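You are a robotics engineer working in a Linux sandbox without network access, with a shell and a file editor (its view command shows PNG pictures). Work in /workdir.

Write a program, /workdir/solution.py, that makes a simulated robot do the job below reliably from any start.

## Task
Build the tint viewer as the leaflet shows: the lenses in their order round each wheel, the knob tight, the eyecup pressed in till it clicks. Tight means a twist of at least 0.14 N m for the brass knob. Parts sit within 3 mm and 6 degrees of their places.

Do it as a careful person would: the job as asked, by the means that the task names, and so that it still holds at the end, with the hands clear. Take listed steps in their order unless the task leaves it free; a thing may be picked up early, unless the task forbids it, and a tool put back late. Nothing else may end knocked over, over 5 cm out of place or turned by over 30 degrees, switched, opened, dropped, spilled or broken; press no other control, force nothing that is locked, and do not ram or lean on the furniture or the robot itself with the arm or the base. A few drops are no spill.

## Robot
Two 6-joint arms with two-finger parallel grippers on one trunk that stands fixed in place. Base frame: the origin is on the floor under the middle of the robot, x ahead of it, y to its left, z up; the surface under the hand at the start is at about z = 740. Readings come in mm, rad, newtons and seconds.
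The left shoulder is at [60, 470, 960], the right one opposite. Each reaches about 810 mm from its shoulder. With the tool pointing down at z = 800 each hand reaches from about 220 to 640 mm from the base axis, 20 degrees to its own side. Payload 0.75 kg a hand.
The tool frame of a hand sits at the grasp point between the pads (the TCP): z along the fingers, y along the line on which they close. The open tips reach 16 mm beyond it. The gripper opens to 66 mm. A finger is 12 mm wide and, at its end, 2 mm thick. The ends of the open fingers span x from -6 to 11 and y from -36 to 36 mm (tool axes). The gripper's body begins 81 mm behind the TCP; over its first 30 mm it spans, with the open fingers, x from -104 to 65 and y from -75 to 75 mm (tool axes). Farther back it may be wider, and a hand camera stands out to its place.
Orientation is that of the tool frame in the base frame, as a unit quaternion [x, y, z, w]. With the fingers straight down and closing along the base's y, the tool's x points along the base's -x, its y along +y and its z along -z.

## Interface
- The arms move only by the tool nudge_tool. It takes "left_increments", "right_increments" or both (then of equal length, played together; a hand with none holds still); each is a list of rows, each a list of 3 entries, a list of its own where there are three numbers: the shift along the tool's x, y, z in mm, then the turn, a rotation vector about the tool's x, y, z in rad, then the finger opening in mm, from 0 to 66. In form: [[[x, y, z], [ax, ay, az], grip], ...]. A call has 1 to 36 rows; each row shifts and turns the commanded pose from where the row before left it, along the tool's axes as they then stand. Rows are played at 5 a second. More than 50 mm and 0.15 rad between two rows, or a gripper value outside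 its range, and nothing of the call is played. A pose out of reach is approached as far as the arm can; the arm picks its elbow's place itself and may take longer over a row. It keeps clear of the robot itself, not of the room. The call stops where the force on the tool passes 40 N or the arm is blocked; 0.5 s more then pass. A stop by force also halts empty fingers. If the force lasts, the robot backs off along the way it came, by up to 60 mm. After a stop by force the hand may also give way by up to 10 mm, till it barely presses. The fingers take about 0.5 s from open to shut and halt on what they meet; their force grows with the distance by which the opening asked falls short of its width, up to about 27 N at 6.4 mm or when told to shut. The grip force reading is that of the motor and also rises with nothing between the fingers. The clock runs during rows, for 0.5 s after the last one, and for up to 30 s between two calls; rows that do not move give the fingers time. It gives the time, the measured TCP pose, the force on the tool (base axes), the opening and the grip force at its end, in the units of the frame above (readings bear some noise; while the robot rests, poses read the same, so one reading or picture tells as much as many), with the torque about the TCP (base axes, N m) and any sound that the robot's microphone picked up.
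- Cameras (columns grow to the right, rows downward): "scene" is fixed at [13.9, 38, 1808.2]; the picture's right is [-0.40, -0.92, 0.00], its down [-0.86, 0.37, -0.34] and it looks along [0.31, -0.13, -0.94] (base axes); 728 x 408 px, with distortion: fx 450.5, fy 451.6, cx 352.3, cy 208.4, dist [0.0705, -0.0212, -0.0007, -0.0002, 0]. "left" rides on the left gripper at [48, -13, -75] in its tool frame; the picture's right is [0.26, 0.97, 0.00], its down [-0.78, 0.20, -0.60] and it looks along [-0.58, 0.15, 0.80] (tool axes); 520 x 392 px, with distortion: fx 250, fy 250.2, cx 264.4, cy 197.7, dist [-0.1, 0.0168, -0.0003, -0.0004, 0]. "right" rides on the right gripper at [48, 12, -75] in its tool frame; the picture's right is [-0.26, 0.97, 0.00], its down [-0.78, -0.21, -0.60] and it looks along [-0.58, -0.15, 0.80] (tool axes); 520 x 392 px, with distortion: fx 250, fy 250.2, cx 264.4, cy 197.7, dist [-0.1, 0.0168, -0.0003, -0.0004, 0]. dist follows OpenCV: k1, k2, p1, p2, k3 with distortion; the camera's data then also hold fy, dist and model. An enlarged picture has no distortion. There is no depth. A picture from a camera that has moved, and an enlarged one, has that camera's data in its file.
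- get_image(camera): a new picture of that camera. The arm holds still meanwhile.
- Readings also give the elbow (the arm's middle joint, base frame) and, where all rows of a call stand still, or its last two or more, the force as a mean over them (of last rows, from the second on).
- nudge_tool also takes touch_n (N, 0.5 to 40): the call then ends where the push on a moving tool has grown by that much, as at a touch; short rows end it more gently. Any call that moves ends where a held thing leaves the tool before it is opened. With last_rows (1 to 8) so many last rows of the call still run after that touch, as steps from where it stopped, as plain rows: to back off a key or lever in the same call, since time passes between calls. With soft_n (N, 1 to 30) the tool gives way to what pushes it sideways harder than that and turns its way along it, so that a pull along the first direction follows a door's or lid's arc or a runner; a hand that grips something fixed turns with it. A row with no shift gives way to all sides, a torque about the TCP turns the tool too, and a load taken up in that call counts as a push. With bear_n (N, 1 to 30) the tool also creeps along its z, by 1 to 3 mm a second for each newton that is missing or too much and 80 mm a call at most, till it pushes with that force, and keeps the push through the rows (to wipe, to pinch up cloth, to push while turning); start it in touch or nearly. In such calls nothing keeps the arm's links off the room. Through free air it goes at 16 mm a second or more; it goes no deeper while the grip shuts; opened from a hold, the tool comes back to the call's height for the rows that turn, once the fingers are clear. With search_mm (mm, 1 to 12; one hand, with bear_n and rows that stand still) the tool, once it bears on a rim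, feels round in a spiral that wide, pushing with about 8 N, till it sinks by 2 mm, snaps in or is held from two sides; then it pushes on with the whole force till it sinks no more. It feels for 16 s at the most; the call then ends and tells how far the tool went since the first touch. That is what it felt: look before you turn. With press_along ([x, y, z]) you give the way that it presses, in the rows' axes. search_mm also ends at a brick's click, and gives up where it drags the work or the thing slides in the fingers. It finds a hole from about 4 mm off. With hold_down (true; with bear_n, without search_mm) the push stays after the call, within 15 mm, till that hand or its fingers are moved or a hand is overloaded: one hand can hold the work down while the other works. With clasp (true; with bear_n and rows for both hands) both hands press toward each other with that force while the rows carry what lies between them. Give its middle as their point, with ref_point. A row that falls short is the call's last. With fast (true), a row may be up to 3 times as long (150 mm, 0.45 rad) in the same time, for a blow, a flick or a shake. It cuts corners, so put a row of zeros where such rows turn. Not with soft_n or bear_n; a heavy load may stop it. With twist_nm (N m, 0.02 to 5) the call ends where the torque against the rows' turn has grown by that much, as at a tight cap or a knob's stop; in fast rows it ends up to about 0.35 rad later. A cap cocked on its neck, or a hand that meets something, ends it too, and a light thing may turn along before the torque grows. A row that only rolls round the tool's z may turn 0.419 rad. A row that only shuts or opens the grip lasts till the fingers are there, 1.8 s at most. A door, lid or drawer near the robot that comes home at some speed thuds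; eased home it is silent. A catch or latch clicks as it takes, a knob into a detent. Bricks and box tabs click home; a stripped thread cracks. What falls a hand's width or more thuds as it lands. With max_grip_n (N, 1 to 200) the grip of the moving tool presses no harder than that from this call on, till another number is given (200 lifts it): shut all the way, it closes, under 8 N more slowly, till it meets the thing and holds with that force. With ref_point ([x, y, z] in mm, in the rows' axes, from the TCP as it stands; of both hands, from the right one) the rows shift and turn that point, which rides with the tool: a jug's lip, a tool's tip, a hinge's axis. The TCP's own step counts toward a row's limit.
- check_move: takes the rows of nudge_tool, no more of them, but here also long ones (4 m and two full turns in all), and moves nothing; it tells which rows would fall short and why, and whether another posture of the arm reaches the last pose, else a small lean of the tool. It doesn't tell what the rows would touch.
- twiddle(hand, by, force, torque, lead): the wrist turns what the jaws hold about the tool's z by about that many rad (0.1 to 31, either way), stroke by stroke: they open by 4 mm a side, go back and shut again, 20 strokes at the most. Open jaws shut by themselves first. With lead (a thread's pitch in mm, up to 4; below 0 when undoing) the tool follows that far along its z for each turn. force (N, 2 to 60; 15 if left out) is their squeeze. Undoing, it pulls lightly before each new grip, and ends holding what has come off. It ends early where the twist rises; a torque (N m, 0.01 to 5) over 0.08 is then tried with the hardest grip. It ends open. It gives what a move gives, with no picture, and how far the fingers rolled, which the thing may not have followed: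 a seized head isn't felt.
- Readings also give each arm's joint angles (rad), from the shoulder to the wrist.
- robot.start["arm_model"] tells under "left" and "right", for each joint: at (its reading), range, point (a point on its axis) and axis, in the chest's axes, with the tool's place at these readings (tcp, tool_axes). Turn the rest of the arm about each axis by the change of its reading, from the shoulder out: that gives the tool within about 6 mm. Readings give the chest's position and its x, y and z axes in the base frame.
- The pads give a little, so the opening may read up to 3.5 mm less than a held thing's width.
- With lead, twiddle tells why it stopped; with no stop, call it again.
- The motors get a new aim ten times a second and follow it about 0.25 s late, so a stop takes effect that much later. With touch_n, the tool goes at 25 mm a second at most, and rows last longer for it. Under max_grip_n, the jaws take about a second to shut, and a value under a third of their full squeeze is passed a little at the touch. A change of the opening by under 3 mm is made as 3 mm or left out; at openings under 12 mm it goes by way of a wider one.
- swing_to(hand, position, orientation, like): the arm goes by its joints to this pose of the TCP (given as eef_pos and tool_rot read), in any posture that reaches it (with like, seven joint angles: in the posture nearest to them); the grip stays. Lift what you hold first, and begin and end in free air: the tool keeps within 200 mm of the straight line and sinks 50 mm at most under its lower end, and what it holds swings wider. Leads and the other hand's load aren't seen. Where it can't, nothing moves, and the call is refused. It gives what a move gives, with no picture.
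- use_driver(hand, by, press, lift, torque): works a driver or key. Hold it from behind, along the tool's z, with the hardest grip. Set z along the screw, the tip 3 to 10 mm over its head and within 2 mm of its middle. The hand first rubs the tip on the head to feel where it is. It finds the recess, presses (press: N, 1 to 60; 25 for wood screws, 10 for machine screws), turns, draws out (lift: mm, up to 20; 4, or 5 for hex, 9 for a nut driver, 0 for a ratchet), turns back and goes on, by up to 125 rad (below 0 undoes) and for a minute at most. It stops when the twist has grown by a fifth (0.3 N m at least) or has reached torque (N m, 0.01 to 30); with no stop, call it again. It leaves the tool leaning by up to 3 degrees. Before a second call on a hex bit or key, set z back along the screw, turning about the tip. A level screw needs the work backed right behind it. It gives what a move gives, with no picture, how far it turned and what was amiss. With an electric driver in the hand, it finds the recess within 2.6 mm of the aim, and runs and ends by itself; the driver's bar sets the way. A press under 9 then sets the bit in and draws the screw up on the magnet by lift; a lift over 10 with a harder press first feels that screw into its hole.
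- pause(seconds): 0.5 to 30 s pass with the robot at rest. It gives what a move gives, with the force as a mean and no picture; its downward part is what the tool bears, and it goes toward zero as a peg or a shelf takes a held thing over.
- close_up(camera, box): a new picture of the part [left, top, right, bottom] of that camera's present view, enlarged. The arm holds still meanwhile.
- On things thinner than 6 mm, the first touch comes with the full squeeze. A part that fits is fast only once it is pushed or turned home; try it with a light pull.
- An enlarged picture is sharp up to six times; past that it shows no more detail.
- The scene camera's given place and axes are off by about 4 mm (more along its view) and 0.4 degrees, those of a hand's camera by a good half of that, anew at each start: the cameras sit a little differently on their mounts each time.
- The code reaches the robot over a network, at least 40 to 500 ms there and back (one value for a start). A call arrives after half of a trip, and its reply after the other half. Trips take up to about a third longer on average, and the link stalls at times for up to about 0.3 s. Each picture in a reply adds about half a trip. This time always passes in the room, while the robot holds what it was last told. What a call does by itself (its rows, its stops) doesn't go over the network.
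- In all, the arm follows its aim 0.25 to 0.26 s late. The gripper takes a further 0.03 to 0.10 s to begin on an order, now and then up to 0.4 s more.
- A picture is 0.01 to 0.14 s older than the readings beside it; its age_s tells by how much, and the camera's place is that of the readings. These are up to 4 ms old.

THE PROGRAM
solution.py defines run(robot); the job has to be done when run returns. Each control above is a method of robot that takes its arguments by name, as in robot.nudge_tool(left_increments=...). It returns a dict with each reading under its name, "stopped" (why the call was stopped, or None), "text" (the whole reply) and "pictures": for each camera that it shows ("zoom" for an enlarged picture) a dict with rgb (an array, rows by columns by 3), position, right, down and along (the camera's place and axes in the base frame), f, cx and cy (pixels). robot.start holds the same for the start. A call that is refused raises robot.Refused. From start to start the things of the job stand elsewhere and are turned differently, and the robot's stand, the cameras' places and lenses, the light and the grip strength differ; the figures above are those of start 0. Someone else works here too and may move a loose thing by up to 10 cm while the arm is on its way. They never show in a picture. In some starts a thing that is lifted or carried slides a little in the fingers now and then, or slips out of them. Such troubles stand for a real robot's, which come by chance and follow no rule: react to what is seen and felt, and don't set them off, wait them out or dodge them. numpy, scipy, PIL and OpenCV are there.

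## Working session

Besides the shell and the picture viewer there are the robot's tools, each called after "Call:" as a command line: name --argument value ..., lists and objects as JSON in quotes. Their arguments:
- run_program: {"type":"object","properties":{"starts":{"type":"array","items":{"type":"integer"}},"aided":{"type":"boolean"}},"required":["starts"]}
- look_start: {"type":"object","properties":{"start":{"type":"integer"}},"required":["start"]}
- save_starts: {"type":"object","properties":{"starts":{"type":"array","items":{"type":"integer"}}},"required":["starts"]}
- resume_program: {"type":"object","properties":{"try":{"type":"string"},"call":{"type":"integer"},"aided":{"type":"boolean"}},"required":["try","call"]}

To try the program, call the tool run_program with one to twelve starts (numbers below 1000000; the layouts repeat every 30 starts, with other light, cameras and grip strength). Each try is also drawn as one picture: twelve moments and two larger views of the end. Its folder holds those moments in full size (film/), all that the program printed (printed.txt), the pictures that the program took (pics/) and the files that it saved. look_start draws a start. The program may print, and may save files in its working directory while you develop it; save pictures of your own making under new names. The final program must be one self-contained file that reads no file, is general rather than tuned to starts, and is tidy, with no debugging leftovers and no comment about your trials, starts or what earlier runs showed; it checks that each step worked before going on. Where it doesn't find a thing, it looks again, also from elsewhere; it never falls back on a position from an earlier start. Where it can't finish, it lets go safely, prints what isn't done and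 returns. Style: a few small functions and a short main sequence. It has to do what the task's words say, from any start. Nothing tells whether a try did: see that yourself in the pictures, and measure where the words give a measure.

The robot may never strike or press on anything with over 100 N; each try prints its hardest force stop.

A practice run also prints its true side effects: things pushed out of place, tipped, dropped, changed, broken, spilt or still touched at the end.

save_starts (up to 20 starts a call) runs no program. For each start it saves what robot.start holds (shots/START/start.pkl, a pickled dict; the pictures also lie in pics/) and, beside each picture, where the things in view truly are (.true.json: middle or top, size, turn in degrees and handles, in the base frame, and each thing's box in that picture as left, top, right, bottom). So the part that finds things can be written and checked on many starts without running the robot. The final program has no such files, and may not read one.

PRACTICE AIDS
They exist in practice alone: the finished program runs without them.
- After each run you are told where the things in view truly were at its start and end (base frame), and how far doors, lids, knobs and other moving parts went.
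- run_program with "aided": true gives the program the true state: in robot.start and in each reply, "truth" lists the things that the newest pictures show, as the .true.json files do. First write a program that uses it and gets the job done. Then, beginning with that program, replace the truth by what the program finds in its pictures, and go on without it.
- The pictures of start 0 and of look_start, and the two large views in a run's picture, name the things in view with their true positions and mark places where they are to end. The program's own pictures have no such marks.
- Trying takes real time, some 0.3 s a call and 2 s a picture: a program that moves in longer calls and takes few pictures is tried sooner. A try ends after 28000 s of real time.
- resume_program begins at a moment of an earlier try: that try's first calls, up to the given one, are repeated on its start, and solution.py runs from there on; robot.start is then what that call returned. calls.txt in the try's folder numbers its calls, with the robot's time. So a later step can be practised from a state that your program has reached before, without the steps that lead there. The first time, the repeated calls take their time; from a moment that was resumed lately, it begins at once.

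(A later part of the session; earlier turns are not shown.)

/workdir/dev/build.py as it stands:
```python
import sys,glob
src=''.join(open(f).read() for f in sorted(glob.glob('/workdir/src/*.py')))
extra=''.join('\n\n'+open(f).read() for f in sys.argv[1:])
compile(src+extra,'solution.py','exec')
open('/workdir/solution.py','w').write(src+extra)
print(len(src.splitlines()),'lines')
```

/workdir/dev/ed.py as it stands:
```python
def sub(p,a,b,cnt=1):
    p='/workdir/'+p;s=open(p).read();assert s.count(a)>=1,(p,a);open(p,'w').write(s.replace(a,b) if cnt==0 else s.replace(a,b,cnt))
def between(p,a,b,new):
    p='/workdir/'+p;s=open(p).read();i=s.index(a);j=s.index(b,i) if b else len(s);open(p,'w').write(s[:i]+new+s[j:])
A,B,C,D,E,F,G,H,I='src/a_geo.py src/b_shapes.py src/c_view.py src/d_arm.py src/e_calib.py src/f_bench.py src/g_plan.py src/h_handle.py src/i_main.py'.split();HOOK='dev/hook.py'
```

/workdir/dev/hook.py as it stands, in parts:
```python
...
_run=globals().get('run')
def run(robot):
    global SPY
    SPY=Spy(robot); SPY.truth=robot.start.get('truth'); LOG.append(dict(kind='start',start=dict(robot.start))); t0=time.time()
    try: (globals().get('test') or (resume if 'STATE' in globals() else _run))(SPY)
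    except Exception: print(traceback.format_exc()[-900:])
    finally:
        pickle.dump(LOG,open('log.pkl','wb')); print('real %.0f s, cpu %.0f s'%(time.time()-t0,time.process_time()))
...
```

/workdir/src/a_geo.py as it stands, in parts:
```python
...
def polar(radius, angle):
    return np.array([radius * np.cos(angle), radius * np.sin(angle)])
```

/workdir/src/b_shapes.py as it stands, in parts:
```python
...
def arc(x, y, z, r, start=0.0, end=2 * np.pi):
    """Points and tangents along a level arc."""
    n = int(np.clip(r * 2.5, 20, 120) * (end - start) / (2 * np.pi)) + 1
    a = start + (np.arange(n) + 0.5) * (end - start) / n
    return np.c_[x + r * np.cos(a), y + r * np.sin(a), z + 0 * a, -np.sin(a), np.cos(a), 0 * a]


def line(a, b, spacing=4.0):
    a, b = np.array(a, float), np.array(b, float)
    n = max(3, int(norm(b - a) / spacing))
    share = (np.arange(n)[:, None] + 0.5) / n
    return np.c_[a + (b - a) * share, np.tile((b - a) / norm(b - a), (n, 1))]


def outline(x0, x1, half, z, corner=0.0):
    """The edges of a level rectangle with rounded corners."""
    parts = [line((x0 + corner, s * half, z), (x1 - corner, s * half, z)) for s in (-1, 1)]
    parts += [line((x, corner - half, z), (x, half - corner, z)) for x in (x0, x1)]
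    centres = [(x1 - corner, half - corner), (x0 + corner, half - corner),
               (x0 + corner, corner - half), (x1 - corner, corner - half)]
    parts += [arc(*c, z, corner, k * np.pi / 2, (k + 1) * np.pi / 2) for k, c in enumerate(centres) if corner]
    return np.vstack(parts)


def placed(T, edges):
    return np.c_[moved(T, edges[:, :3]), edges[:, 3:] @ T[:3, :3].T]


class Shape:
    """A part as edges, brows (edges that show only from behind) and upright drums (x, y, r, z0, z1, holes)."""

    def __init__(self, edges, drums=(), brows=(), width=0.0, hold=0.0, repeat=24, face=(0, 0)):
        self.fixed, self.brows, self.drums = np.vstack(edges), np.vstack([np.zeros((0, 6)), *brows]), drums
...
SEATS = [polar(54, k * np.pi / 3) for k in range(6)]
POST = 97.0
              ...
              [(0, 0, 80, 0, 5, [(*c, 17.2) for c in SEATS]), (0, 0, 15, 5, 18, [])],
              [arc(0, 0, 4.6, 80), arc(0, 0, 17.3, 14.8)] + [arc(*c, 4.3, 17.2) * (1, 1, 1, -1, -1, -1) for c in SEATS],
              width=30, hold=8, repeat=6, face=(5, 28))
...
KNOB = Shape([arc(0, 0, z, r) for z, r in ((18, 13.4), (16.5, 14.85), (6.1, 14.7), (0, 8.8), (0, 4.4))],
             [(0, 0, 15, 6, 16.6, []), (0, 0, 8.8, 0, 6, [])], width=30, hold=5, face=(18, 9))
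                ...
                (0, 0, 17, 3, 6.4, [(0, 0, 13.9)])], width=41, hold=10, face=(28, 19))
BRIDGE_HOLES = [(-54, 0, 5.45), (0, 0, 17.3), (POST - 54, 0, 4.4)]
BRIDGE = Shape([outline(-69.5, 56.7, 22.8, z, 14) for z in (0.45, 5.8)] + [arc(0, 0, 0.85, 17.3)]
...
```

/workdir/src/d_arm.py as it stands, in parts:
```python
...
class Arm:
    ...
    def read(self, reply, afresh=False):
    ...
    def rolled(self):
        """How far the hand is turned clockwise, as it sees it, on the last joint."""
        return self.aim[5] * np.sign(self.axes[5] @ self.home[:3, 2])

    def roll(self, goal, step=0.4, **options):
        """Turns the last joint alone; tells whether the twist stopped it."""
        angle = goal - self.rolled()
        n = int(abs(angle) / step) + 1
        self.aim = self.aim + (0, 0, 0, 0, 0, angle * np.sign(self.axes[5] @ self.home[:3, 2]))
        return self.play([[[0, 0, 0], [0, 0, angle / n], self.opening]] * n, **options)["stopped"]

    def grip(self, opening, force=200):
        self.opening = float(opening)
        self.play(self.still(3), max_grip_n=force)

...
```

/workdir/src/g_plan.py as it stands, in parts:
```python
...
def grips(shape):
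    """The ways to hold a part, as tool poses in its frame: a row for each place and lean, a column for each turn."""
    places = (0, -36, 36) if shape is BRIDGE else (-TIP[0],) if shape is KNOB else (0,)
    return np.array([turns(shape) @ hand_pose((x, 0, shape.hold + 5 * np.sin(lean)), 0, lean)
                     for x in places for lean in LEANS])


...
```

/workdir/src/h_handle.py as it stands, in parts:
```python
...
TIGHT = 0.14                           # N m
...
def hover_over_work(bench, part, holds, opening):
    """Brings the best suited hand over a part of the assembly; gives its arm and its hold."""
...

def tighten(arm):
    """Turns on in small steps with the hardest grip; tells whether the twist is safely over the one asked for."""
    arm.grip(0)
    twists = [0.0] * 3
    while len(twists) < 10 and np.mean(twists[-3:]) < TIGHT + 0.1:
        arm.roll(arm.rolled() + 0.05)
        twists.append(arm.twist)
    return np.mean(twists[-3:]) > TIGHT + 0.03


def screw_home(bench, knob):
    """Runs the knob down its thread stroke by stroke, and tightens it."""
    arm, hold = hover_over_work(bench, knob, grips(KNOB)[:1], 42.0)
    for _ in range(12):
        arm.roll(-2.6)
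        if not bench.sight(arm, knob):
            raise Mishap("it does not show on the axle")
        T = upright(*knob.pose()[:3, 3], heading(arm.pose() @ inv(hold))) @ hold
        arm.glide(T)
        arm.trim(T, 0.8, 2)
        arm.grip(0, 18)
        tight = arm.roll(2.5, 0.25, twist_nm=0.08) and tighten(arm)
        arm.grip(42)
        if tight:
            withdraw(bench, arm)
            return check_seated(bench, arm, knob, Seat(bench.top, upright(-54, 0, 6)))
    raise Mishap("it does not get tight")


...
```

```bash
cd /workdir && cat > /tmp/e1.py <<'EOF'
exec(open('/workdir/dev/ed.py').read())
between(B,'def outline','def placed','''def outline(x0, x1, half, z, corner=0.0):
    """The edges of a level rectangle with rounded corners, anticlockwise."""
    centres = [(x1 - corner, half - corner), (x0 + corner, half - corner),
               (x0 + corner, corner - half), (x1 - corner, corner - half)]
    parts = []
    for k, centre in enumerate(centres):
        out = polar(corner, k * np.pi / 2)
        parts.append(line((*(centres[k - 1] + out), z), (*(centre + out), z)))
        parts += [arc(*centre, z, corner, k * np.pi / 2, (k + 1) * np.pi / 2)] if corner else []
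    return np.vstack(parts)


def hole(x, y, z, r):
    """Points and tangents along a level circle, clockwise."""
    return arc(x, y, z, r) * (1, 1, 1, -1, -1, -1)


''')
sub(B,"[arc(*c, 4.3, 17.2) * (1, 1, 1, -1, -1, -1) for c in SEATS]","[hole(*c, 4.3, 17.2) for c in SEATS]")
between(B,'BRIDGE_HOLES =','TIP =','''BRIDGE_HOLES = [(-54, 0, 5.45), (0, 0, 17.3), (POST - 54, 0, 4.55)]
BRIDGE = Shape([outline(-68.7, 56.7, 22.2, 0.15, 14), arc(0, 0, 0.6, 17.3)],
               [(x, y, 14, 0, 6, BRIDGE_HOLES) for x in np.linspace(-55.5, 42.7, 9) for y in (-8.8, 8.8)],
               [outline(-69.3, 56.85, 22.95, 5.5, 14)] + [hole(x, y, 5.9, r) for x, y, r in BRIDGE_HOLES],
               width=46, hold=0, repeat=1, face=(6, 20))

''')
between(H,'def tighten','def screw_home','''def tighten(arm, friction):
    """Turns on in small steps with the hardest grip; tells whether the twist is safely over the one asked for."""
    arm.grip(0)
    twists = [0.0] * 3
    while len(twists) < 12 and np.mean(twists[-3:]) - friction < TIGHT + 0.08:
        arm.roll(arm.rolled() + 0.05)
        twists.append(arm.twist)
    return np.mean(twists[-3:]) - friction > TIGHT + 0.02


''')
EOF
python3 /tmp/e1.py; grep -n "roll \|grip" runs/025_start3/dbg.txt | head -60; grep -n "roll " runs/024_start3/dbg.txt runs/023_start3/dbg.txt runs/022_start3/dbg.txt | head -60
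```

```text
6:[738 1066s]   grip 0 gap 28.9 [-0.2  0.3  0.1] [-0.   0.1  0. ]
11:[747 1077s]   grip 39 gap 38.9 [-0.1 -0.4 -0.7] [-0.1  0.   0. ]
17:[759 1090s]   grip 0 gap 29.4 [ 0.1 -0.1 -0. ] [-0.1 -0.  -0.2]
18:[760 1097s]   roll 2.50 twist 0.04 lag 0.009 [-1.26  0.43 -0.01] [ 1.5  2.3 -0.5] 
19:[761 1099s]   grip 42 gap 42.4 [-0.7 -1.3  0. ] [-0.4  0.3 -0.6]
22:[767 1107s]   grip 0 gap 29.4 [-1.2 -1.2  0. ] [-0.3  0.4  0. ]
23:[768 1116s]   roll 2.50 twist 0.05 lag 0.002 [ 0.5  -1.32  0.37] [-0.2 -1.2 -0.1] 
24:[769 1117s]   grip 42 gap 42.4 [0.2 0.3 0. ] [ 0.1 -0.  -0.3]
27:[775 1126s]   grip 0 gap 29.4 [ 0.7  0.3 -0.1] [ 0.1 -0.1 -0. ]
28:[776 1133s]   roll 2.50 twist 0.04 lag 0.007 [-0.67  0.17 -0.37] [ 0.9 -0.1 -0.7] 
29:[777 1134s]   grip 42 gap 42.4 [-0.7 -0.7  0. ] [-0.2  0.1 -0.4]
32:[781 1141s]   grip 0 gap 29.4 [-0.5  0.  -0.5] [0. 0. 0.]
33:[782 1145s]   roll 2.50 twist 0.09 lag 0.009 [ 0.55 -0.55 -1.02] [0.  0.3 0.5] 
34:[783 1147s]   grip 42 gap 41.6 [ 0.  -0.1 -0. ] [-0.   0.  -0.5]
37:[788 1154s]   grip 0 gap 29.4 [0.5 0.3 0. ] [0.2 0.  0.1]
38:[789 1160s]   roll 2.50 twist 0.04 lag 0.006 [-0.81 -0.02 -0.58] [ 1.6  2.2 -0.7] 
39:[790 1161s]   grip 42 gap 42.4 [ 0.4 -0.3  0.1] [-0.1 -0.1 -0.6]
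42:[794 1167s]   grip 0 gap 29.4 [ 0.6 -0.5  0.3] [-0.1 -0.2  0. ]
43:[795 1172s]   roll 2.50 twist 0.05 lag 0.007 [-0.06 -0.22 -0.26] [-0.1 -0.4  2. ] 
44:[796 1174s]   grip 42 gap 42.4 [ 0.7  1.  -0. ] [ 0.3 -0.2 -0.5]
47:[801 1182s]   grip 0 gap 29.4 [ 0.4 -0.7  0. ] [-0.   0.1 -0.2]
48:[802 1186s]   roll 2.50 twist 0.02 lag 0.009 [-0.14 -0.32 -0.59] [ 1.5  1.3 -1.1] 
49:[803 1188s]   grip 42 gap 42.4 [-0.6 -0.9  0.1] [-0.2  0.2 -0.6]
52:[807 1194s]   grip 0 gap 29.4 [ 0.3  0.3 -0.1] [ 0.1 -0.1  0. ]
55:[808 1197s]   roll -0.63 twist -0.15 lag 0.000 [-0.49 -0.62 -1.04] [0.8 1.3 1.1] stopped in row 9 (right hand): the torque grew by the amount asked; the commanded pose is now the measured one
56:[809 1198s]   grip 0 gap 28.9 [ 0.   0.1 -0.2] [0.1 0.  0.3]
57:[810 1199s]   roll -0.58 twist 0.16 lag 0.037 [-0.   -0.02 -0.01] [ 0.   0.5 -2.1] 
58:[811 1200s]   roll -0.53 twist 0.15 lag 0.036 [-0.   -0.02 -0.01] [ 0.1 -1.3 -2.2] 
59:[812 1200s]   roll -0.48 twist 0.19 lag 0.034 [-0.08  0.01  0.01] [-0.2 -1.3 -2.8] 
60:[813 1201s]   roll -0.43 twist 0.2 lag 0.040 [ 0.02 -0.    0.  ] [-1.5 -1.6 -2.6] 
61:[814 1202s]   roll -0.38 twist 0.19 lag 0.043 [-0.01 -0.04 -0.11] [-0.2 -2.  -5.6] 
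62:[815 1203s]   roll -0.33 twist 0.24 lag 0.048 [-0.08  0.02  0.01] [ 0.1 -1.  -5. ] 
63:[816 1204s]   roll -0.28 twist 0.26 lag 0.050 [-0.01 -0.12  0.  ] [-0.3 -0.4 -5. ] 
64:[817 1205s]   grip 42 gap 41.9 [ 0.  -0.2 -0.2] [-0.1 -0.1 -1.8]
71:[831 1221s]   grip 0 gap 39.4 [-0.2  0.4 -0.1] [ 0.  0. -0.]
76:[843 1236s]   grip 50 gap 50.5 [-0.1  0.5 -0.1] [-0.  -0.2 -0.1]
87:[861 1258s]   grip 65.4 gap 65.3 [-0.4  0.2 -0.3] [-0.   0.  -0.2]
88:[863 1260s]   grip 43.5 gap 43.5 [0.5 0.7 3.4] [ 0.4 -0.3  0. ]
runs/023_start3/dbg.txt:12:[750 1083s] roll [-0.8 -0.5  4.5] [   0.6    0.9 -142.3] q6 2.580 lag 0.012 twist 0.05 [-1.3 -1.3  0.2] gap 29.4 11.4
runs/023_start3/dbg.txt:20:[756 1096s] roll [-0.5  0.7  2.4] [  -0.8    0.2 -143.3] q6 2.595 lag 0.004 twist 0.04 [-2.2 -3.2 -0.6] gap 29.7 9.7
runs/023_start3/dbg.txt:28:[762 1109s] roll [-0.9  0.1  4.6] [  -0.1    0.5 -143.3] q6 2.597 lag 0.003 twist 0.07 [ 3.9  5.5 -0.1] gap 29.4 10.2
runs/023_start3/dbg.txt:36:[768 1124s] roll [-0.8  0.1  0.7] [  -0.6    0.3 -142.8] q6 2.587 lag 0.011 twist -0.01 [ 0.  -0.7  0.6] gap 29.4 8.8
runs/023_start3/dbg.txt:44:[774 1138s] roll [-1.   0.1  3.9] [  -0.1    0.8 -142.9] q6 2.587 lag 0.012 twist 0.01 [ 4.2  3.9 -0.1] gap 29.4 9.0
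runs/023_start3/dbg.txt:52:[780 1153s] roll [-0.6  1.1 -0.3] [  -0.5    0.5 -143. ] q6 2.590 lag 0.009 twist 0.07 [-1.7 -3.6  0.5] gap 29.4 8.4
runs/023_start3/dbg.txt:60:[786 1168s] roll [-1.1  0.7  2.2] [  -0.1    0.6 -142.8] q6 2.588 lag 0.010 twist 0.05 [3.1 2.6 0.1] gap 29.4 8.4
```

```bash
cd /workdir && cat > /tmp/e1.py <<'EOF'
exec(open('/workdir/dev/ed.py').read())
sub(H,'''    arm, hold = hover_over_work(bench, knob, grips(KNOB)[:1], 42.0)
''','''    arm, hold = hover_over_work(bench, knob, grips(KNOB)[:1], 42.0)
    idling = [0.04]                               # the twist that the wrist reads while the knob runs freely
''')
sub(H,'''        tight = arm.roll(2.5, 0.25, twist_nm=0.08) and tighten(arm)
        arm.grip(42)
''','''        tight = arm.roll(2.5, 0.25, twist_nm=0.08) and tighten(arm, np.clip(np.median(idling), 0, 0.08))
        idling.append(arm.twist)
        arm.grip(42)
''')
sub(HOOK,"def run(robot):\n    global SPY","def run(robot):\n    global SPY")
EOF
python3 /tmp/e1.py; python3 dev/build.py dev/hook.py
```

```text
1381 lines
```

Call:
run_program --starts '[1,13,18]'

```text
start 1: the program ran to its end; ended at 1640 s after 1017 calls; force stops 0; side effects: none; picture: runs/026_start1/film.png
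truly, at the start (base frame, mm): tint viewer base middle [460.0, -31.0, 787.0], turned 82.0 degrees; white spacer middle [339.0, 134.0, 755.0], turned -90.0 degrees; white spacer middle [409.0, 134.0, 755.0], turned -90.0 degrees; white spacer middle [339.0, -194.0, 755.0], turned -90.0 degrees; lens wheel middle [533.0, 280.0, 754.0], turned -90.0 degrees; red tint lens middle [407.0, -324.0, 752.0], turned -90.0 degrees; orange tint lens middle [337.0, 332.0, 752.0], turned -90.0 degrees; yellow tint lens middle [337.0, -256.0, 752.0], turned -90.0 degrees; green tint lens middle [407.0, 196.0, 752.0], turned -90.0 degrees; brown tint lens middle [337.0, 264.0, 752.0], turned -90.0 degrees; grey tint lens middle [407.0, -392.0, 752.0], turned -90.0 degrees; lens wheel middle [533.0, -340.0, 754.0], turned -90.0 degrees; blue tint lens middle [407.0, 332.0, 752.0], turned -90.0 degrees; teal tint lens middle [337.0, -392.0, 752.0], turned -90.0 degrees; cream tint lens middle [407.0, 264.0, 752.0], turned -90.0 degrees; pink tint lens middle [406.0, -217.0, 752.0], turned -12.0 degrees
truly, at the end (base frame, mm): tint viewer base middle [387.0, -38.0, 787.0], turned 74.0 degrees; white spacer middle [406.0, -43.0, 812.0], turned -105.0 degrees; white spacer middle [406.0, -44.0, 786.0], turned -91.0 degrees; lens wheel middle [406.0, -44.0, 799.0], turned 73.0 degrees; orange tint lens middle [442.0, -4.0, 771.0], turned -8.0 degrees; yellow tint lens middle [390.0, 8.0, 771.0], turned -13.0 degrees; green tint lens middle [354.0, -33.0, 771.0], turned 94.0 degrees; brown tint lens middle [370.0, -83.0, 771.0], turned -13.0 degrees; grey tint lens middle [423.0, -95.0, 771.0], turned 30.0 degrees; lens wheel middle [406.0, -44.0, 773.0], turned 18.0 degrees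; blue tint lens middle [457.0, -60.0, 797.0], turned 115.0 degrees; teal tint lens middle [445.0, -7.0, 797.0], turned 149.0 degrees; cream tint lens middle [393.0, 9.0, 797.0], turned 62.0 degrees; pink tint lens middle [354.0, -28.0, 797.0], turned 151.0 degrees; purple tint lens middle [366.0, -81.0, 797.0], turned 121.0 degrees; black tint lens middle [418.0, -96.0, 797.0], turned 74.0 degrees
[222] green lens: it does not go down
[237] green lens: it does not go down
[620] cream lens: it is not where it was
[641] cream lens: the fingers did not get round it
[668] cream lens: it does not go down
[683] cream lens: it does not go down
[698] cream lens: it does not go down
[800] bridge: the fingers did not get round it
[951] eyecup: the fingers did not get round it
[964] eyecup: the fingers did not get round it
[1013] The tint viewer is built.
[1017] real 2295 s, cpu 76 s

start 13: the program ran to its end; ended at 127 s after 64 calls; force stops 0; side effects: none; picture: runs/026_start13/film.png
truly, at the start (base frame, mm): tint viewer base middle [500.0, 23.0, 787.0], turned -84.0 degrees; white spacer middle [339.0, 184.0, 755.0], turned -90.0 degrees; white spacer middle [409.0, 184.0, 755.0], turned -90.0 degrees; white spacer middle [339.0, -144.0, 755.0], turned -90.0 degrees; lens wheel middle [533.0, 330.0, 754.0], turned -90.0 degrees; red tint lens middle [407.0, -274.0, 752.0], turned -90.0 degrees; orange tint lens middle [337.0, 382.0, 752.0], turned -90.0 degrees; yellow tint lens middle [316.0, -206.0, 752.0], turned 4.0 degrees; green tint lens middle [413.0, 256.0, 752.0], turned 173.0 degrees; brown tint lens middle [337.0, 314.0, 752.0], turned -90.0 degrees; lens wheel middle [533.0, -290.0, 754.0], turned -90.0 degrees; blue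 tint lens middle [407.0, 382.0, 752.0], turned -90.0 degrees; teal tint lens middle [337.0, -342.0, 752.0], turned -90.0 degrees; cream tint lens middle [407.0, 314.0, 752.0], turned -90.0 degrees; pink tint lens middle [378.0, -202.0, 752.0], turned 92.0 degrees; purple tint lens middle [350.0, -400.0, 749.0], turned -89.0 degrees
truly, at the end (base frame, mm): tint viewer base middle [500.0, 23.0, 787.0], turned -84.0 degrees; white spacer middle [339.0, 184.0, 755.0], turned -90.0 degrees; white spacer middle [409.0, 184.0, 755.0], turned -90.0 degrees; white spacer middle [339.0, -144.0, 755.0], turned -90.0 degrees; lens wheel middle [533.0, 330.0, 754.0], turned -90.0 degrees; orange tint lens middle [337.0, 382.0, 752.0], turned -90.0 degrees; yellow tint lens middle [316.0, -206.0, 752.0], turned 4.0 degrees; green tint lens middle [413.0, 256.0, 752.0], turned 173.0 degrees; brown tint lens middle [337.0, 314.0, 752.0], turned -90.0 degrees; grey tint lens middle [401.0, -328.0, 752.0], turned -2.0 degrees; lens wheel middle [533.0, -290.0, 754.0], turned -90.0 degrees; blue tint lens middle [407.0, 382.0, 752.0], turned -90.0 degrees; teal tint lens middle [337.0, -342.0, 752.0], turned -90.0 degrees; cream tint lens middle [407.0, 314.0, 752.0], turned -90.0 degrees; pink tint lens middle [378.0, -202.0, 752.0], turned 92.0 degrees; purple tint lens middle [350.0, -400.0, 749.0], turned -89.0 degrees
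[64]  line 337, in locate
    fits = [self.fit(shape, T, slack, others) for T in self.search(shape, guess, radius, yaws, others)]
            ~~~~~~~~^^^^^^^^^^^^^^^^^^^^^^^^^
  File "solution.py", line 1409, in _vfit
    T,q=_vf(s,shape,guess,*a,**k); name=[n for n,v in globals().items() if v is shape]
        ~~~^^^^^^^^^^^^^^^^^^^^^^
  File "solution.py", line 293, in fit
    shown = self.shows(points)
  File "solution.py", line 246, in shows
    return sample(self.clear, self.pixels(points))[..., 0] > 0.9
           ~~~~~~^^^^^^^^^^^^^^^^^^^^^^^^^^^^^^^^^
  File "solution.py", line 222, in sample
    values = cv2.remap(image, padded, None, cv2.INTER_LINEAR).reshape(len(padded) * 512, -1)
             ~~~~~~~~~^^^^^^^^^^^^^^^^^^^^^^^^^^^^^^^^^^^^^^^
cv2.error: OpenCV(4.12.0) /io/opencv/modules/imgproc/src/imgwarp.cpp:1703: error: (-215:Assertion failed) !_map1.empty() in function 'remap'


[64] real 70 s, cpu 17 s

start 18: the program ran to its end; ended at 190 s after 111 calls; force stops 0; side effects: none; picture: runs/026_start18/film.png
truly, at the start (base frame, mm): tint viewer base middle [501.0, -114.0, 787.0], turned -83.0 degrees; white spacer middle [389.0, 34.0, 755.0], turned -90.0 degrees; white spacer middle [459.0, 34.0, 755.0], turned -90.0 degrees; white spacer middle [389.0, -294.0, 755.0], turned -90.0 degrees; lens wheel middle [583.0, 180.0, 754.0], turned -90.0 degrees; red tint lens middle [457.0, -424.0, 752.0], turned -90.0 degrees; orange tint lens middle [387.0, 232.0, 752.0], turned -90.0 degrees; yellow tint lens middle [387.0, -356.0, 752.0], turned -90.0 degrees; green tint lens middle [457.0, 96.0, 752.0], turned -90.0 degrees; brown tint lens middle [387.0, 164.0, 752.0], turned -90.0 degrees; grey tint lens middle [457.0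, -492.0, 752.0], turned -90.0 degrees; lens wheel middle [583.0, -440.0, 754.0], turned -90.0 degrees; blue tint lens middle [457.0, 232.0, 752.0], turned -90.0 degrees; teal tint lens middle [455.0, -552.0, 747.0], turned 175.0 degrees; cream tint lens middle [457.0, 164.0, 752.0], turned -90.0 degrees; pink tint lens middle [447.0, -300.0, 752.0], turned 75.0 degrees
truly, at the end (base frame, mm): tint viewer base middle [501.0, -114.0, 787.0], turned -83.0 degrees; white spacer middle [389.0, 34.0, 755.0], turned -90.0 degrees; white spacer middle [459.0, 34.0, 755.0], turned -90.0 degrees; white spacer middle [389.0, -294.0, 755.0], turned -90.0 degrees; lens wheel middle [583.0, 180.0, 754.0], turned -90.0 degrees; red tint lens middle [457.0, -424.0, 752.0], turned -90.0 degrees; orange tint lens middle [387.0, 232.0, 752.0], turned -90.0 degrees; yellow tint lens middle [387.0, -356.0, 752.0], turned -90.0 degrees; green tint lens middle [457.0, 96.0, 752.0], turned -90.0 degrees; brown tint lens middle [387.0, 164.0, 752.0], turned -90.0 degrees; grey tint lens middle [457.0, -492.0, 752.0], turned -90.0 degrees; lens wheel middle [583.0, -440.0, 754.0], turned -90.0 degrees; blue tint lens middle [457.0, 232.0, 752.0], turned -90.0 degrees; teal tint lens middle [455.0, -552.0, 747.0], turned 175.0 degrees; cream tint lens middle [457.0, 164.0, 752.0], turned -90.0 degrees; pink tint lens middle [447.0, -300.0, 752.0], turned 75.0 degrees
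[107] The tint viewer is not finished, from this step on: a part is nowhere to be seen
[111] real 104 s, cpu 23 s
```

```bash
cd /workdir && ls runs | tail -5 && cat runs/026_start13/dbg.txt | cut -c1-160 | tail -30; echo ------; cat runs/026_start18/dbg.txt | cut -c1-160 | tail -60
```

```text
024_start3
025_start3
026_start1
026_start13
026_start18
[33 68s] adjust 1.4 max 2.5
[39 82s] == checkpoint step 1 parts
[44 96s] inspect BRIDGE [548. 191. 755.] 0.89 +
[46 100s] inspect LENS [405. 387. 745.] 0.92 +
[48 102s] inspect LENS [406. 319. 745.] 0.95 +
[50 105s] inspect LENS [412. 261. 745.] 0.88 +
[52 108s] inspect LENS [335. 386. 745.] 0.91 +
[54 111s] inspect LENS [393. 448. 744.] 0.9 +
[56 115s] inspect KNOB [406. 190. 745.] 0.36 
[58 118s] inspect KNOB [335. 318. 745.] 0.51 
[60 121s] inspect SPACER [339. 189. 751.] 0.91 +
[62 124s] inspect SPACER [409. 189. 751.] 0.9 +
[64 126s] !!  line 337, in locate
    fits = [self.fit(shape, T, slack, others) for T in self.search(shape, guess, radius, yaws, others)]
            ~~~~~~~~^^^^^^^^^^^^^^^^^^^^^^^^^
  File "solution.py", line 1409, in _vfit
    T,q=_vf(s,shape,guess,*a,**k); name=[n for n,v in globals().items() if v is shape]
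        ~~~^^^^^^^^^^^^^^^^^^^^^^
  File "solution.py", line 293, in fit
    shown = self.shows(points)
  File "solution.py", line 246, in shows
    return sample(self.clear, self.pixels(points))[..., 0] > 0.9
           ~~~~~~^^^^^^^^^^^^^^^^^^^^^^^^^^^^^^^^^
  File "solution.py", line 222, in sample
    values = cv2.remap(image, padded, None, cv2.INTER_LINEAR).reshape(len(padded) * 512, -1)
             ~~~~~~~~~^^^^^^^^^^^^^^^^^^^^^^^^^^^^^^^^^^^^^^^
cv2.error: OpenCV(4.12.0) /io/opencv/modules/imgproc/src/imgwarp.cpp:1703: error: (-215:Assertion failed) !_map1.empty() in function 'remap'


[64 126s] !! real 70 s, cpu 17 s
------
[4 7s] adjust 0.0 max 0.0
[6 11s] adjust 0.3 max 0.4
[8 14s] adjust 0.5 max 0.5
[10 17s] adjust 0.6 max 0.7
[12 21s] adjust 3.4 max 3.4
[14 25s] adjust 0.7 max 3.6
[16 28s] adjust 2.7 max 3.6
[19 34s] adjust 0.0 max 3.6
[21 38s] adjust 0.6 max 3.6
[23 41s] adjust 0.9 max 3.6
[25 45s] adjust 0.6 max 3.6
[27 48s] adjust 0.9 max 3.6
[29 54s] adjust 1.2 max 3.6
[31 57s] adjust 1.3 max 3.6
[37 70s] == checkpoint step 1 parts
[42 84s] inspect BRIDGE [600.  37. 755.] 0.87 +
[44 87s] inspect LENS [458.  98. 745.] 0.9 +
[46 89s] inspect LENS [457. 235. 745.] 0.94 +
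[48 91s] inspect LENS [458. 167. 745.] 0.96 +
[50 94s] inspect LENS [388. 235. 745.] 0.94 +
[52 96s] inspect KNOB [387. 167. 746.] 0.4 
[54 98s] inspect KNOB [385. 104. 745.] 0.44 
[56 100s] inspect SPACER [460.  36. 751.] 0.91 +
[61 108s] inspect EYECUP [ 587. -296.  745.] 0.98 +
[63 111s] inspect LENS [ 460. -491.  745.] 0.93 +
[65 113s] inspect LENS [ 460. -423.  745.] 0.94 +
[67 115s] inspect LENS [ 390. -449.  745.] 0.94 +
[69 117s] inspect LENS [ 390. -355.  744.] 0.95 +
[71 119s] inspect LENS [ 450. -298.  745.] 0.94 +
[73 121s] inspect LENS [ 456. -549.  744.] 0.95 +
[75 124s] inspect KNOB [ 513. -328.  745.] 0.91 +
[77 127s] inspect SPACER [ 392. -293.  751.] 0.88 +
[82 136s] inspect LENS [388.  98. 746.] 0.91 +
[84 138s] inspect SPACER [390.  37. 751.] 0.94 +
[107 182s] !! The tint viewer is not finished, from this step on: a part is nowhere to be seen
[108 184s]   grip 66 gap 65.9 [-0.5  0.4 -0.4] [ 0.1  0.  -0. ]
[110 187s]   grip 66 gap 65.9 [0.2 0.5 0. ] [ 0.1 -0.1 -0. ]
[111 190s] !! real 104 s, cpu 23 s
```

View /workdir/runs/026_start1/film.png

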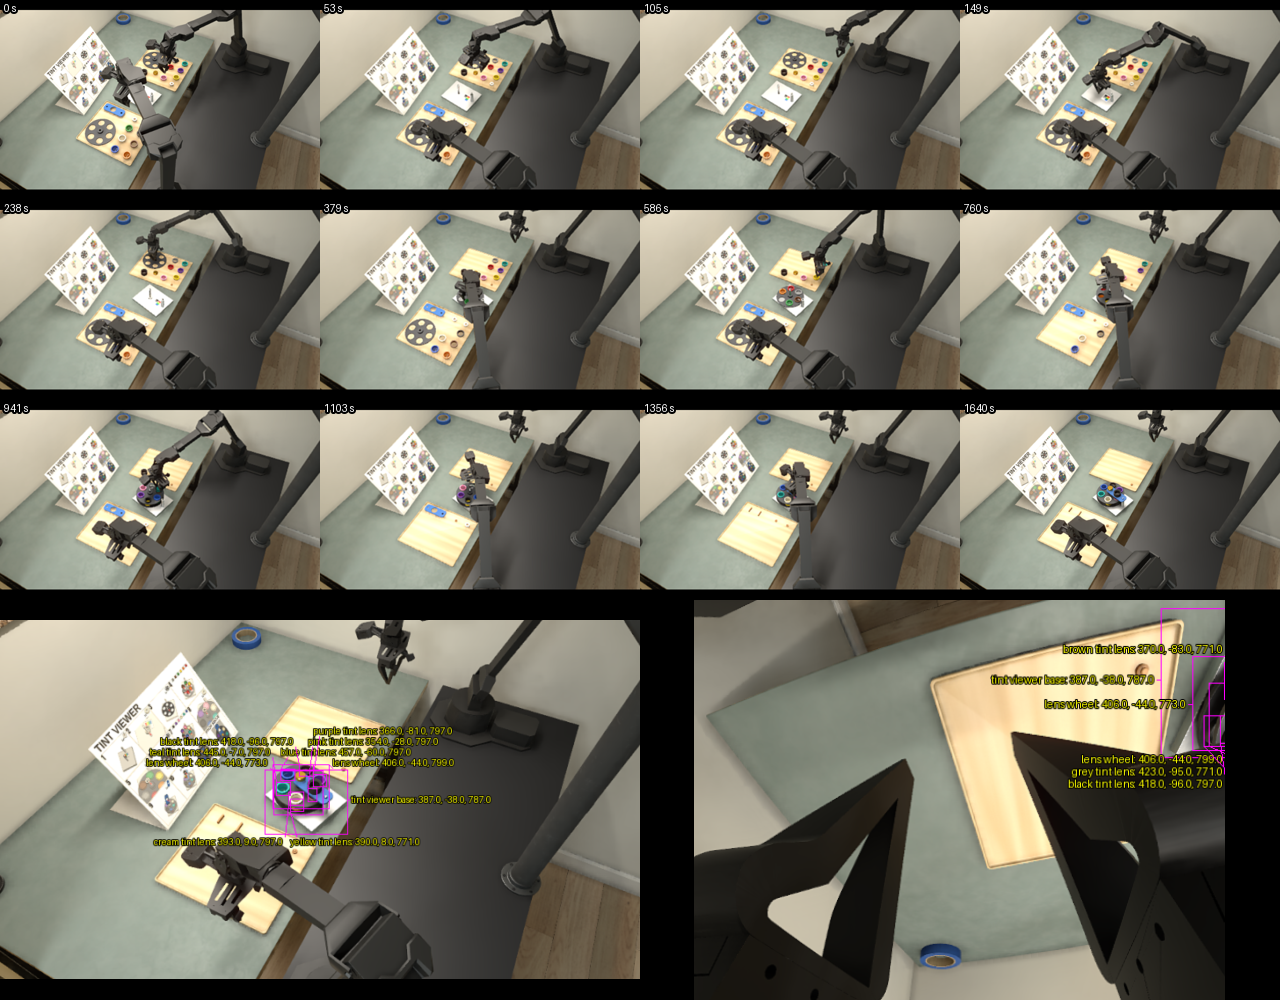

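```bash
cd /workdir && cut -c1-190 runs/026_start1/dbg.txt | sed -n '15,140p'
```

```text
[33 56s] adjust 0.9 max 3.3
[39 68s] == checkpoint step 1 parts
[44 80s] inspect BRIDGE [556. 128. 755.] 0.88 +
[46 83s] inspect LENS [414. 328. 745.] 0.92 +
[48 85s] inspect LENS [414. 191. 745.] 0.91 +
[50 87s] inspect LENS [415. 260. 745.] 0.94 +
[52 88s] inspect LENS [344. 259. 745.] 0.91 +
[54 90s] inspect LENS [345. 329. 745.] 0.94 +
[56 92s] inspect KNOB [340. 196. 745.] 0.46 
[58 94s] inspect SPACER [416. 129. 751.] 0.95 +
[60 96s] inspect SPACER [346. 130. 751.] 0.87 +
[65 103s] inspect LENS [ 410. -330.  745.] 0.91 +
[67 105s] inspect LENS [ 340. -398.  745.] 0.92 +
[69 107s] inspect LENS [ 341. -262.  744.] 0.96 +
[71 109s] inspect LENS [ 410. -398.  745.] 0.92 +
[73 110s] inspect LENS [ 410. -223.  745.] 0.94 +
[75 112s] inspect LENS [ 341. -329.  745.] 0.94 +
[77 115s] inspect KNOB [ 473. -239.  745.] 0.85 +
[79 117s] inspect SPACER [ 343. -200.  751.] 0.94 +
[84 126s] inspect LENS [344. 191. 746.] 0.87 +
[89 133s] inspect EYECUP [ 539. -204.  744.] 0.98 +
[89 133s] == checkpoint step 2 base
[91 136s]   sight BASE [-0.2 -0.  -0.2] [0. 0. 0.] 0.87
[91 136s] work_place [-80.  -5.] [486.24 -40.27 754.85] 171.2
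[93 138s]   sight BASE [-0.5 -0.3  0.4] [0. 0. 0.] 0.78
[100 147s]   trim 0 [0.2 0.1 0.3] [ 0.1 -0.2 -0.1]
[101 147s]   sight BASE [-0.2  0.5  0.4] [0.  0.  0.1] 0.75
[102 149s]   grip 0 gap 9.6 [-0.9  1.2 -0. ] [0.2 0.  0.2]
[109 159s]   grip 19 gap 19.6 [ 1.1 -0.5  0.2] [-0.  -0.2 -0.3]
[113 164s]   sight BASE [ 1.2  4.3 -0.5] [ 0.4  0.4 -6. ] 0.91
[113 164s] work_place [ 0. -5.] [411.89 -45.21 754.54] 164.6
[117 173s] adjust 1.1 max 3.3
[119 176s] adjust 2.6 max 3.5
[123 185s] adjust 1.3 max 3.6
[125 189s] adjust 1.8 max 3.6
[125 189s] == checkpoint step 3 spacer
[125 189s] route right lean 0.0 facing 45 45 from [ 343. -199.  752.] to [411. -45. 756.] 
[127 192s]   sight SPACER [-0.4 -0.   0.2] [ 0. -0. -0.] 0.96
[132 199s]   trim 0 [-0.2  0.2  0.1] [ 0.   0.1 -0.1]
[133 199s]   sight SPACER [-0.2  0.2 -1.4] [ 0. -0. -0.] 0.86
[134 201s]   grip 0 gap 24.8 [ 0.2  0.3 -0.1] [ 0.1 -0.  -0. ]
[137 205s]   hold [ 0.1 -0.1  1.3] [-0.1 -0.   2.5] 0.96 gap 24.8
[138 205s]   sight BASE [-0.4 -0.4 -0.1] [0.  0.  0.1] 0.98
[141 209s]   trim 2 [0.2 0.1 0.6] [-0.1  0.  -0.1]
[150 226s]   lower 82>83.6(1.1) 76>74.1(1.0) 70>70.6(0.6) 64>67.2(0.5) W64>63.1(1.0) 58>57.0(1.3) 43>42.9(1.0) 28>26.5(0.9) 13>14.1(1.1) -2>1.7(1.2) | [-0.6  1.   1.7] [ 0.3 -0.1  0.2]
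[151 227s]   grip 35 gap 34.8 [-0.2 -1.1 -2.4] [-0.3  0.1 -0.1]
[154 230s]   sight SPACER [-0.5  0.5  1.5] [ 0. -0. -0.] 1.0
[154 230s] == checkpoint step 4 wheel
[154 230s] route right lean 0.0 facing 15 60 from [ 536. -347.  745.] to [411. -45. 764.] 
[156 234s]   sight WHEEL [-0.5  0.3 -0.1] [ 0.  -0.   0.2] 0.9
[164 245s]   trim 3 [-0.7 -0.3 -0.2] [-0.2  0.2 -0. ]
[165 245s]   sight WHEEL [-0.1  0.1  0.4] [ 0. -0. -0.] 0.87
[166 246s]   grip 0 gap 28.9 [ 0.1  0.1 -0.3] [-0.  -0.   0.1]
[169 253s]   hold [ 0.3 -0.6 -0.2] [-0.2  0.   0.1] 0.8 gap 28.9
[170 253s]   sight BASE NONE 0.33
[173 261s]   sight BASE [ 0.7  0.3 -0.4] [ 0.   0.  -0.1] 0.8
[176 272s]   sight BASE NONE 0.21
[181 279s]   trim 4 [-0.2 -0.2  6.9] [-0.2  0.1  0.1]
[189 289s]   lower 74>78.2(0.9) 68>67.9(0.4) 62>60.9(1.2) 56>56.7(0.7) 50>50.0(1.2) 35>35.8(1.2) 20>21.7(1.1) 5>5.5(1.3) -2>1.5(1.0) | [-0.9  0.5  1.5] [-0.3  0.1  0.1]
[190 291s]   grip 39 gap 38.9 [ 1.3  0.6 -1.5] [ 0.2 -0.1 -0.1]
[193 293s]   sight WHEEL [-0.9 -0.6  1.7] [ 0.  -0.  -0.8] 0.82
[193 293s] == checkpoint step 5 green lens
[193 293s] route left lean 0.0 facing -45 -91 from [414. 192. 746.] to [398.   8. 763.] 
[196 301s]   sight LENS [-0.6  0.3 -0.6] [-0.   0.   0.1] 0.91
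[205 312s]   trim 4 [-0.   0.5 -0.1] [ 0.3  0.1 -0. ]
[206 312s]   sight LENS [-0.2 -0.1 -0.8] [-0.   0.   0.3] 0.94
[207 314s]   grip 0 gap 38.5 [-0.1 -0.2 -0.1] [-0.1  0.   0.1]
[210 319s]   hold [ 1.  -0.2  0.8] [ 0.  -0.1  0. ] 0.92 gap 38.5
[211 319s]   sight WHEEL [-0.9  0.3  1.7] [-0.  -0.   0.1] 0.66
[216 326s]   trim 4 [ 0.7 -0.7  5.8] [0.3 0.4 0.3]
[222 353s] !! green lens: it does not go down
[222 353s]   lower failed 9>8.8(1.5) 3>8.4(4.3) W3>4.2(3.0) -2>3.3(2.9) W-2>3.6(4.6) W-2>3.2(4.0) W-2>3.2(3.7)
[223 355s] route left lean 0.01 facing -91 -91 from [400.   2. 783.] to [397.   8. 765.] 
[225 356s]   hold [ 0.1 -0.5  0.7] [-2.9  0.2 -0.1] 0.89 gap 38.5
[226 356s]   sight WHEEL [-0.4 -0.2 -0.3] [0.  0.  2.8] 0.71
[232 365s]   trim 4 [-0.5 -1.6  4.7] [-0.2  0.4  0. ]
[237 386s] !! green lens: it does not go down
[237 386s]   lower failed 18>19.3(5.2) 9>9.8(1.8) 3>5.6(2.5) -2>3.4(2.8) W-2>3.5(3.3) W-2>3.4(3.8) W-2>3.4(2.4)
[238 387s] route left lean 0.06 facing -88 77 from [397.   5. 783.] to [395.   7. 765.] 
[240 394s]   hold [0.1 0.4 0.1] [ 3.2 -0.8  0. ] 0.9 gap 38.5
[241 394s]   sight WHEEL [-0.5  0.4 -0.2] [0.  0.  2.5] 0.77
[246 401s]   trim 4 [-0.  -0.7  2.6] [-0.   0.  -0.1]
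[249 409s]   lower 9>10.3(1.5) 3>5.1(1.9) -2>3.4(2.1) W-2>-1.8(1.4) | [ 1.4  0.2 -1.8] [-0.  -0.1  0.1]
[250 411s]   grip 49 gap 49.2 [-0.4 -0.2 -0.2] [-0.  -0.1  0. ]
[253 413s]   sight LENS [ 1.5 -0.2  0.1] [ 0. -0. -0.] 0.94
[253 413s] == checkpoint step 6 brown lens
[253 413s] route left lean 0.07 facing -30 -10 from [344. 260. 746.] to [357. -34. 765.] 
[255 419s]   sight LENS [-0.4  0.2 -0.8] [ 0.  0. -0.] 0.95
[261 426s]   trim 1 [0.2 0.3 0.5] [ 0.  -0.   0.2]
[262 426s]   sight LENS [-0.4 -0.1 -0.6] [ 0.   0.  -0.1] 0.9
[263 428s]   grip 0 gap 38.5 [-1.  -0.8 -0.4] [-0.1  0.2 -0.6]
[266 434s]   hold [-0.3 -0.  -0.1] [-0.  -0.  -0.1] 0.91 gap 38.5
[267 434s]   sight WHEEL [0.5 0.1 0.3] [ 0.   0.  -2.1] 0.74
[269 438s]   trim 1 [0.2 0.1 4.8] [0.3 0.1 0. ]
[271 440s]   lower 9>14.6(2.5) 3>1.8(0.1) -2>-0.9(0.4) | [ 0.3 -0.3 -0.9] [ 0.1 -0.1 -0.1]
[272 442s]   grip 49 gap 49.6 [-0.6  0.6 -1.9] [0.2 0.1 0. ]
[275 444s]   sight LENS [ 0.3 -0.2  0.1] [-0. -0.  0.] 0.97
[275 444s] == checkpoint step 7 grey lens
[275 444s] route right lean 0.0 facing 0 62 from [ 409. -398.  746.] to [374. -84. 765.] 
[278 452s]   sight LENS [-0.4 -0.6 -1.3] [-0.  0.  0.] 0.93
[285 461s]   trim 2 [ 0.3 -0.7 -0. ] [-0.4 -0.  -0. ]
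[286 461s]   sight LENS [0.6 0.3 0.3] [0. 0. 0.] 0.88
[287 462s]   grip 0 gap 38.5 [ 0.8 -0.  -0.1] [-0.  -0.1 -0.1]
[290 469s]   hold [ 1.3 -0.4 -0.1] [-0.1  0.   2.5] 0.88 gap 38.5
[291 469s]   sight WHEEL [ 0.2 -1.  -0.5] [0.  0.  0.2] 0.62
[296 476s]   trim 4 [0.5 0.7 2.2] [ 0.3  0.  -0. ]
[298 478s]   lower 9>10.9(3.7) 3>5.4(1.7) -2>2.7(0.6) | [0.3 0.5 2.7] [ 0.3 -0.   0.1]
[299 480s]   grip 49 gap 49.6 [ 0.7 -0.  -2.9] [-0.1 -0.2 -0.1]
[302 483s]   sight LENS [-0.4 -0.3  0.5] [ 0. -0.  0.] 0.88
[302 483s] == checkpoint step 8 red lens
[302 483s] route right lean 0.0 facing 15 123 from [ 409. -330.  745.] to [427. -96. 764.] 
[304 487s]   sight LENS [-0.1 -0.  -0.5] [-0.   0.   0.1] 0.91
[309 493s]   trim 0 [-0.   0.6 -0.1] [ 0.1  0.1 -0.1]
[310 493s]   sight LENS [ 0.1 -0.2 -0.1] [-0.  0. -0.] 0.95
[311 495s]   grip 0 gap 38.5 [ 0.6  0.  -0.3] [-0.1 -0.2  0. ]
[314 502s]   hold [-0.5 -0.4 -0.2] [-0.2 -0.1  2.5] 0.9 gap 38.5
[315 502s]   sight WHEEL [ 0.3  0.6 -0.6] [0.  0.  0.9] 0.69
[320 509s]   trim 4 [0.2 0.3 3.7] [ 0.1 -0.1  0.1]
[324 524s]   lower 9>10.7(0.9) 3>5.4(1.3) -2>4.9(2.7) W-2>3.6(2.7) W-2>-0.9(1.4) | [ 1.4  0.3 -0.9] [-0.1 -0.2  0.1]
[325 525s]   grip 49 gap 49.2 [-0.6  0.3 -0.2] [ 0.2  0.1 -0.1]
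[328 527s]   sight LENS [3.1 0.7 1.4] [ 0. -0. -0.] 0.94
[328 527s] == checkpoint step 9 orange lens
[328 527s] route left lean 0.5 facing -45 -26 from [343. 329. 746.] to [464. -55. 764.] 
[331 537s]   sight LENS [-0.3 -0.4 -0.7] [-0.   0.  -0.1] 0.93
[337 545s]   trim 1 [-0.2 -0.3 -0.2] [ 0.  -0.1 -0.3]
[338 545s]   sight LENS [-0.2 -0.2 -0.5] [-0.  -0.  -0.3] 0.86
```

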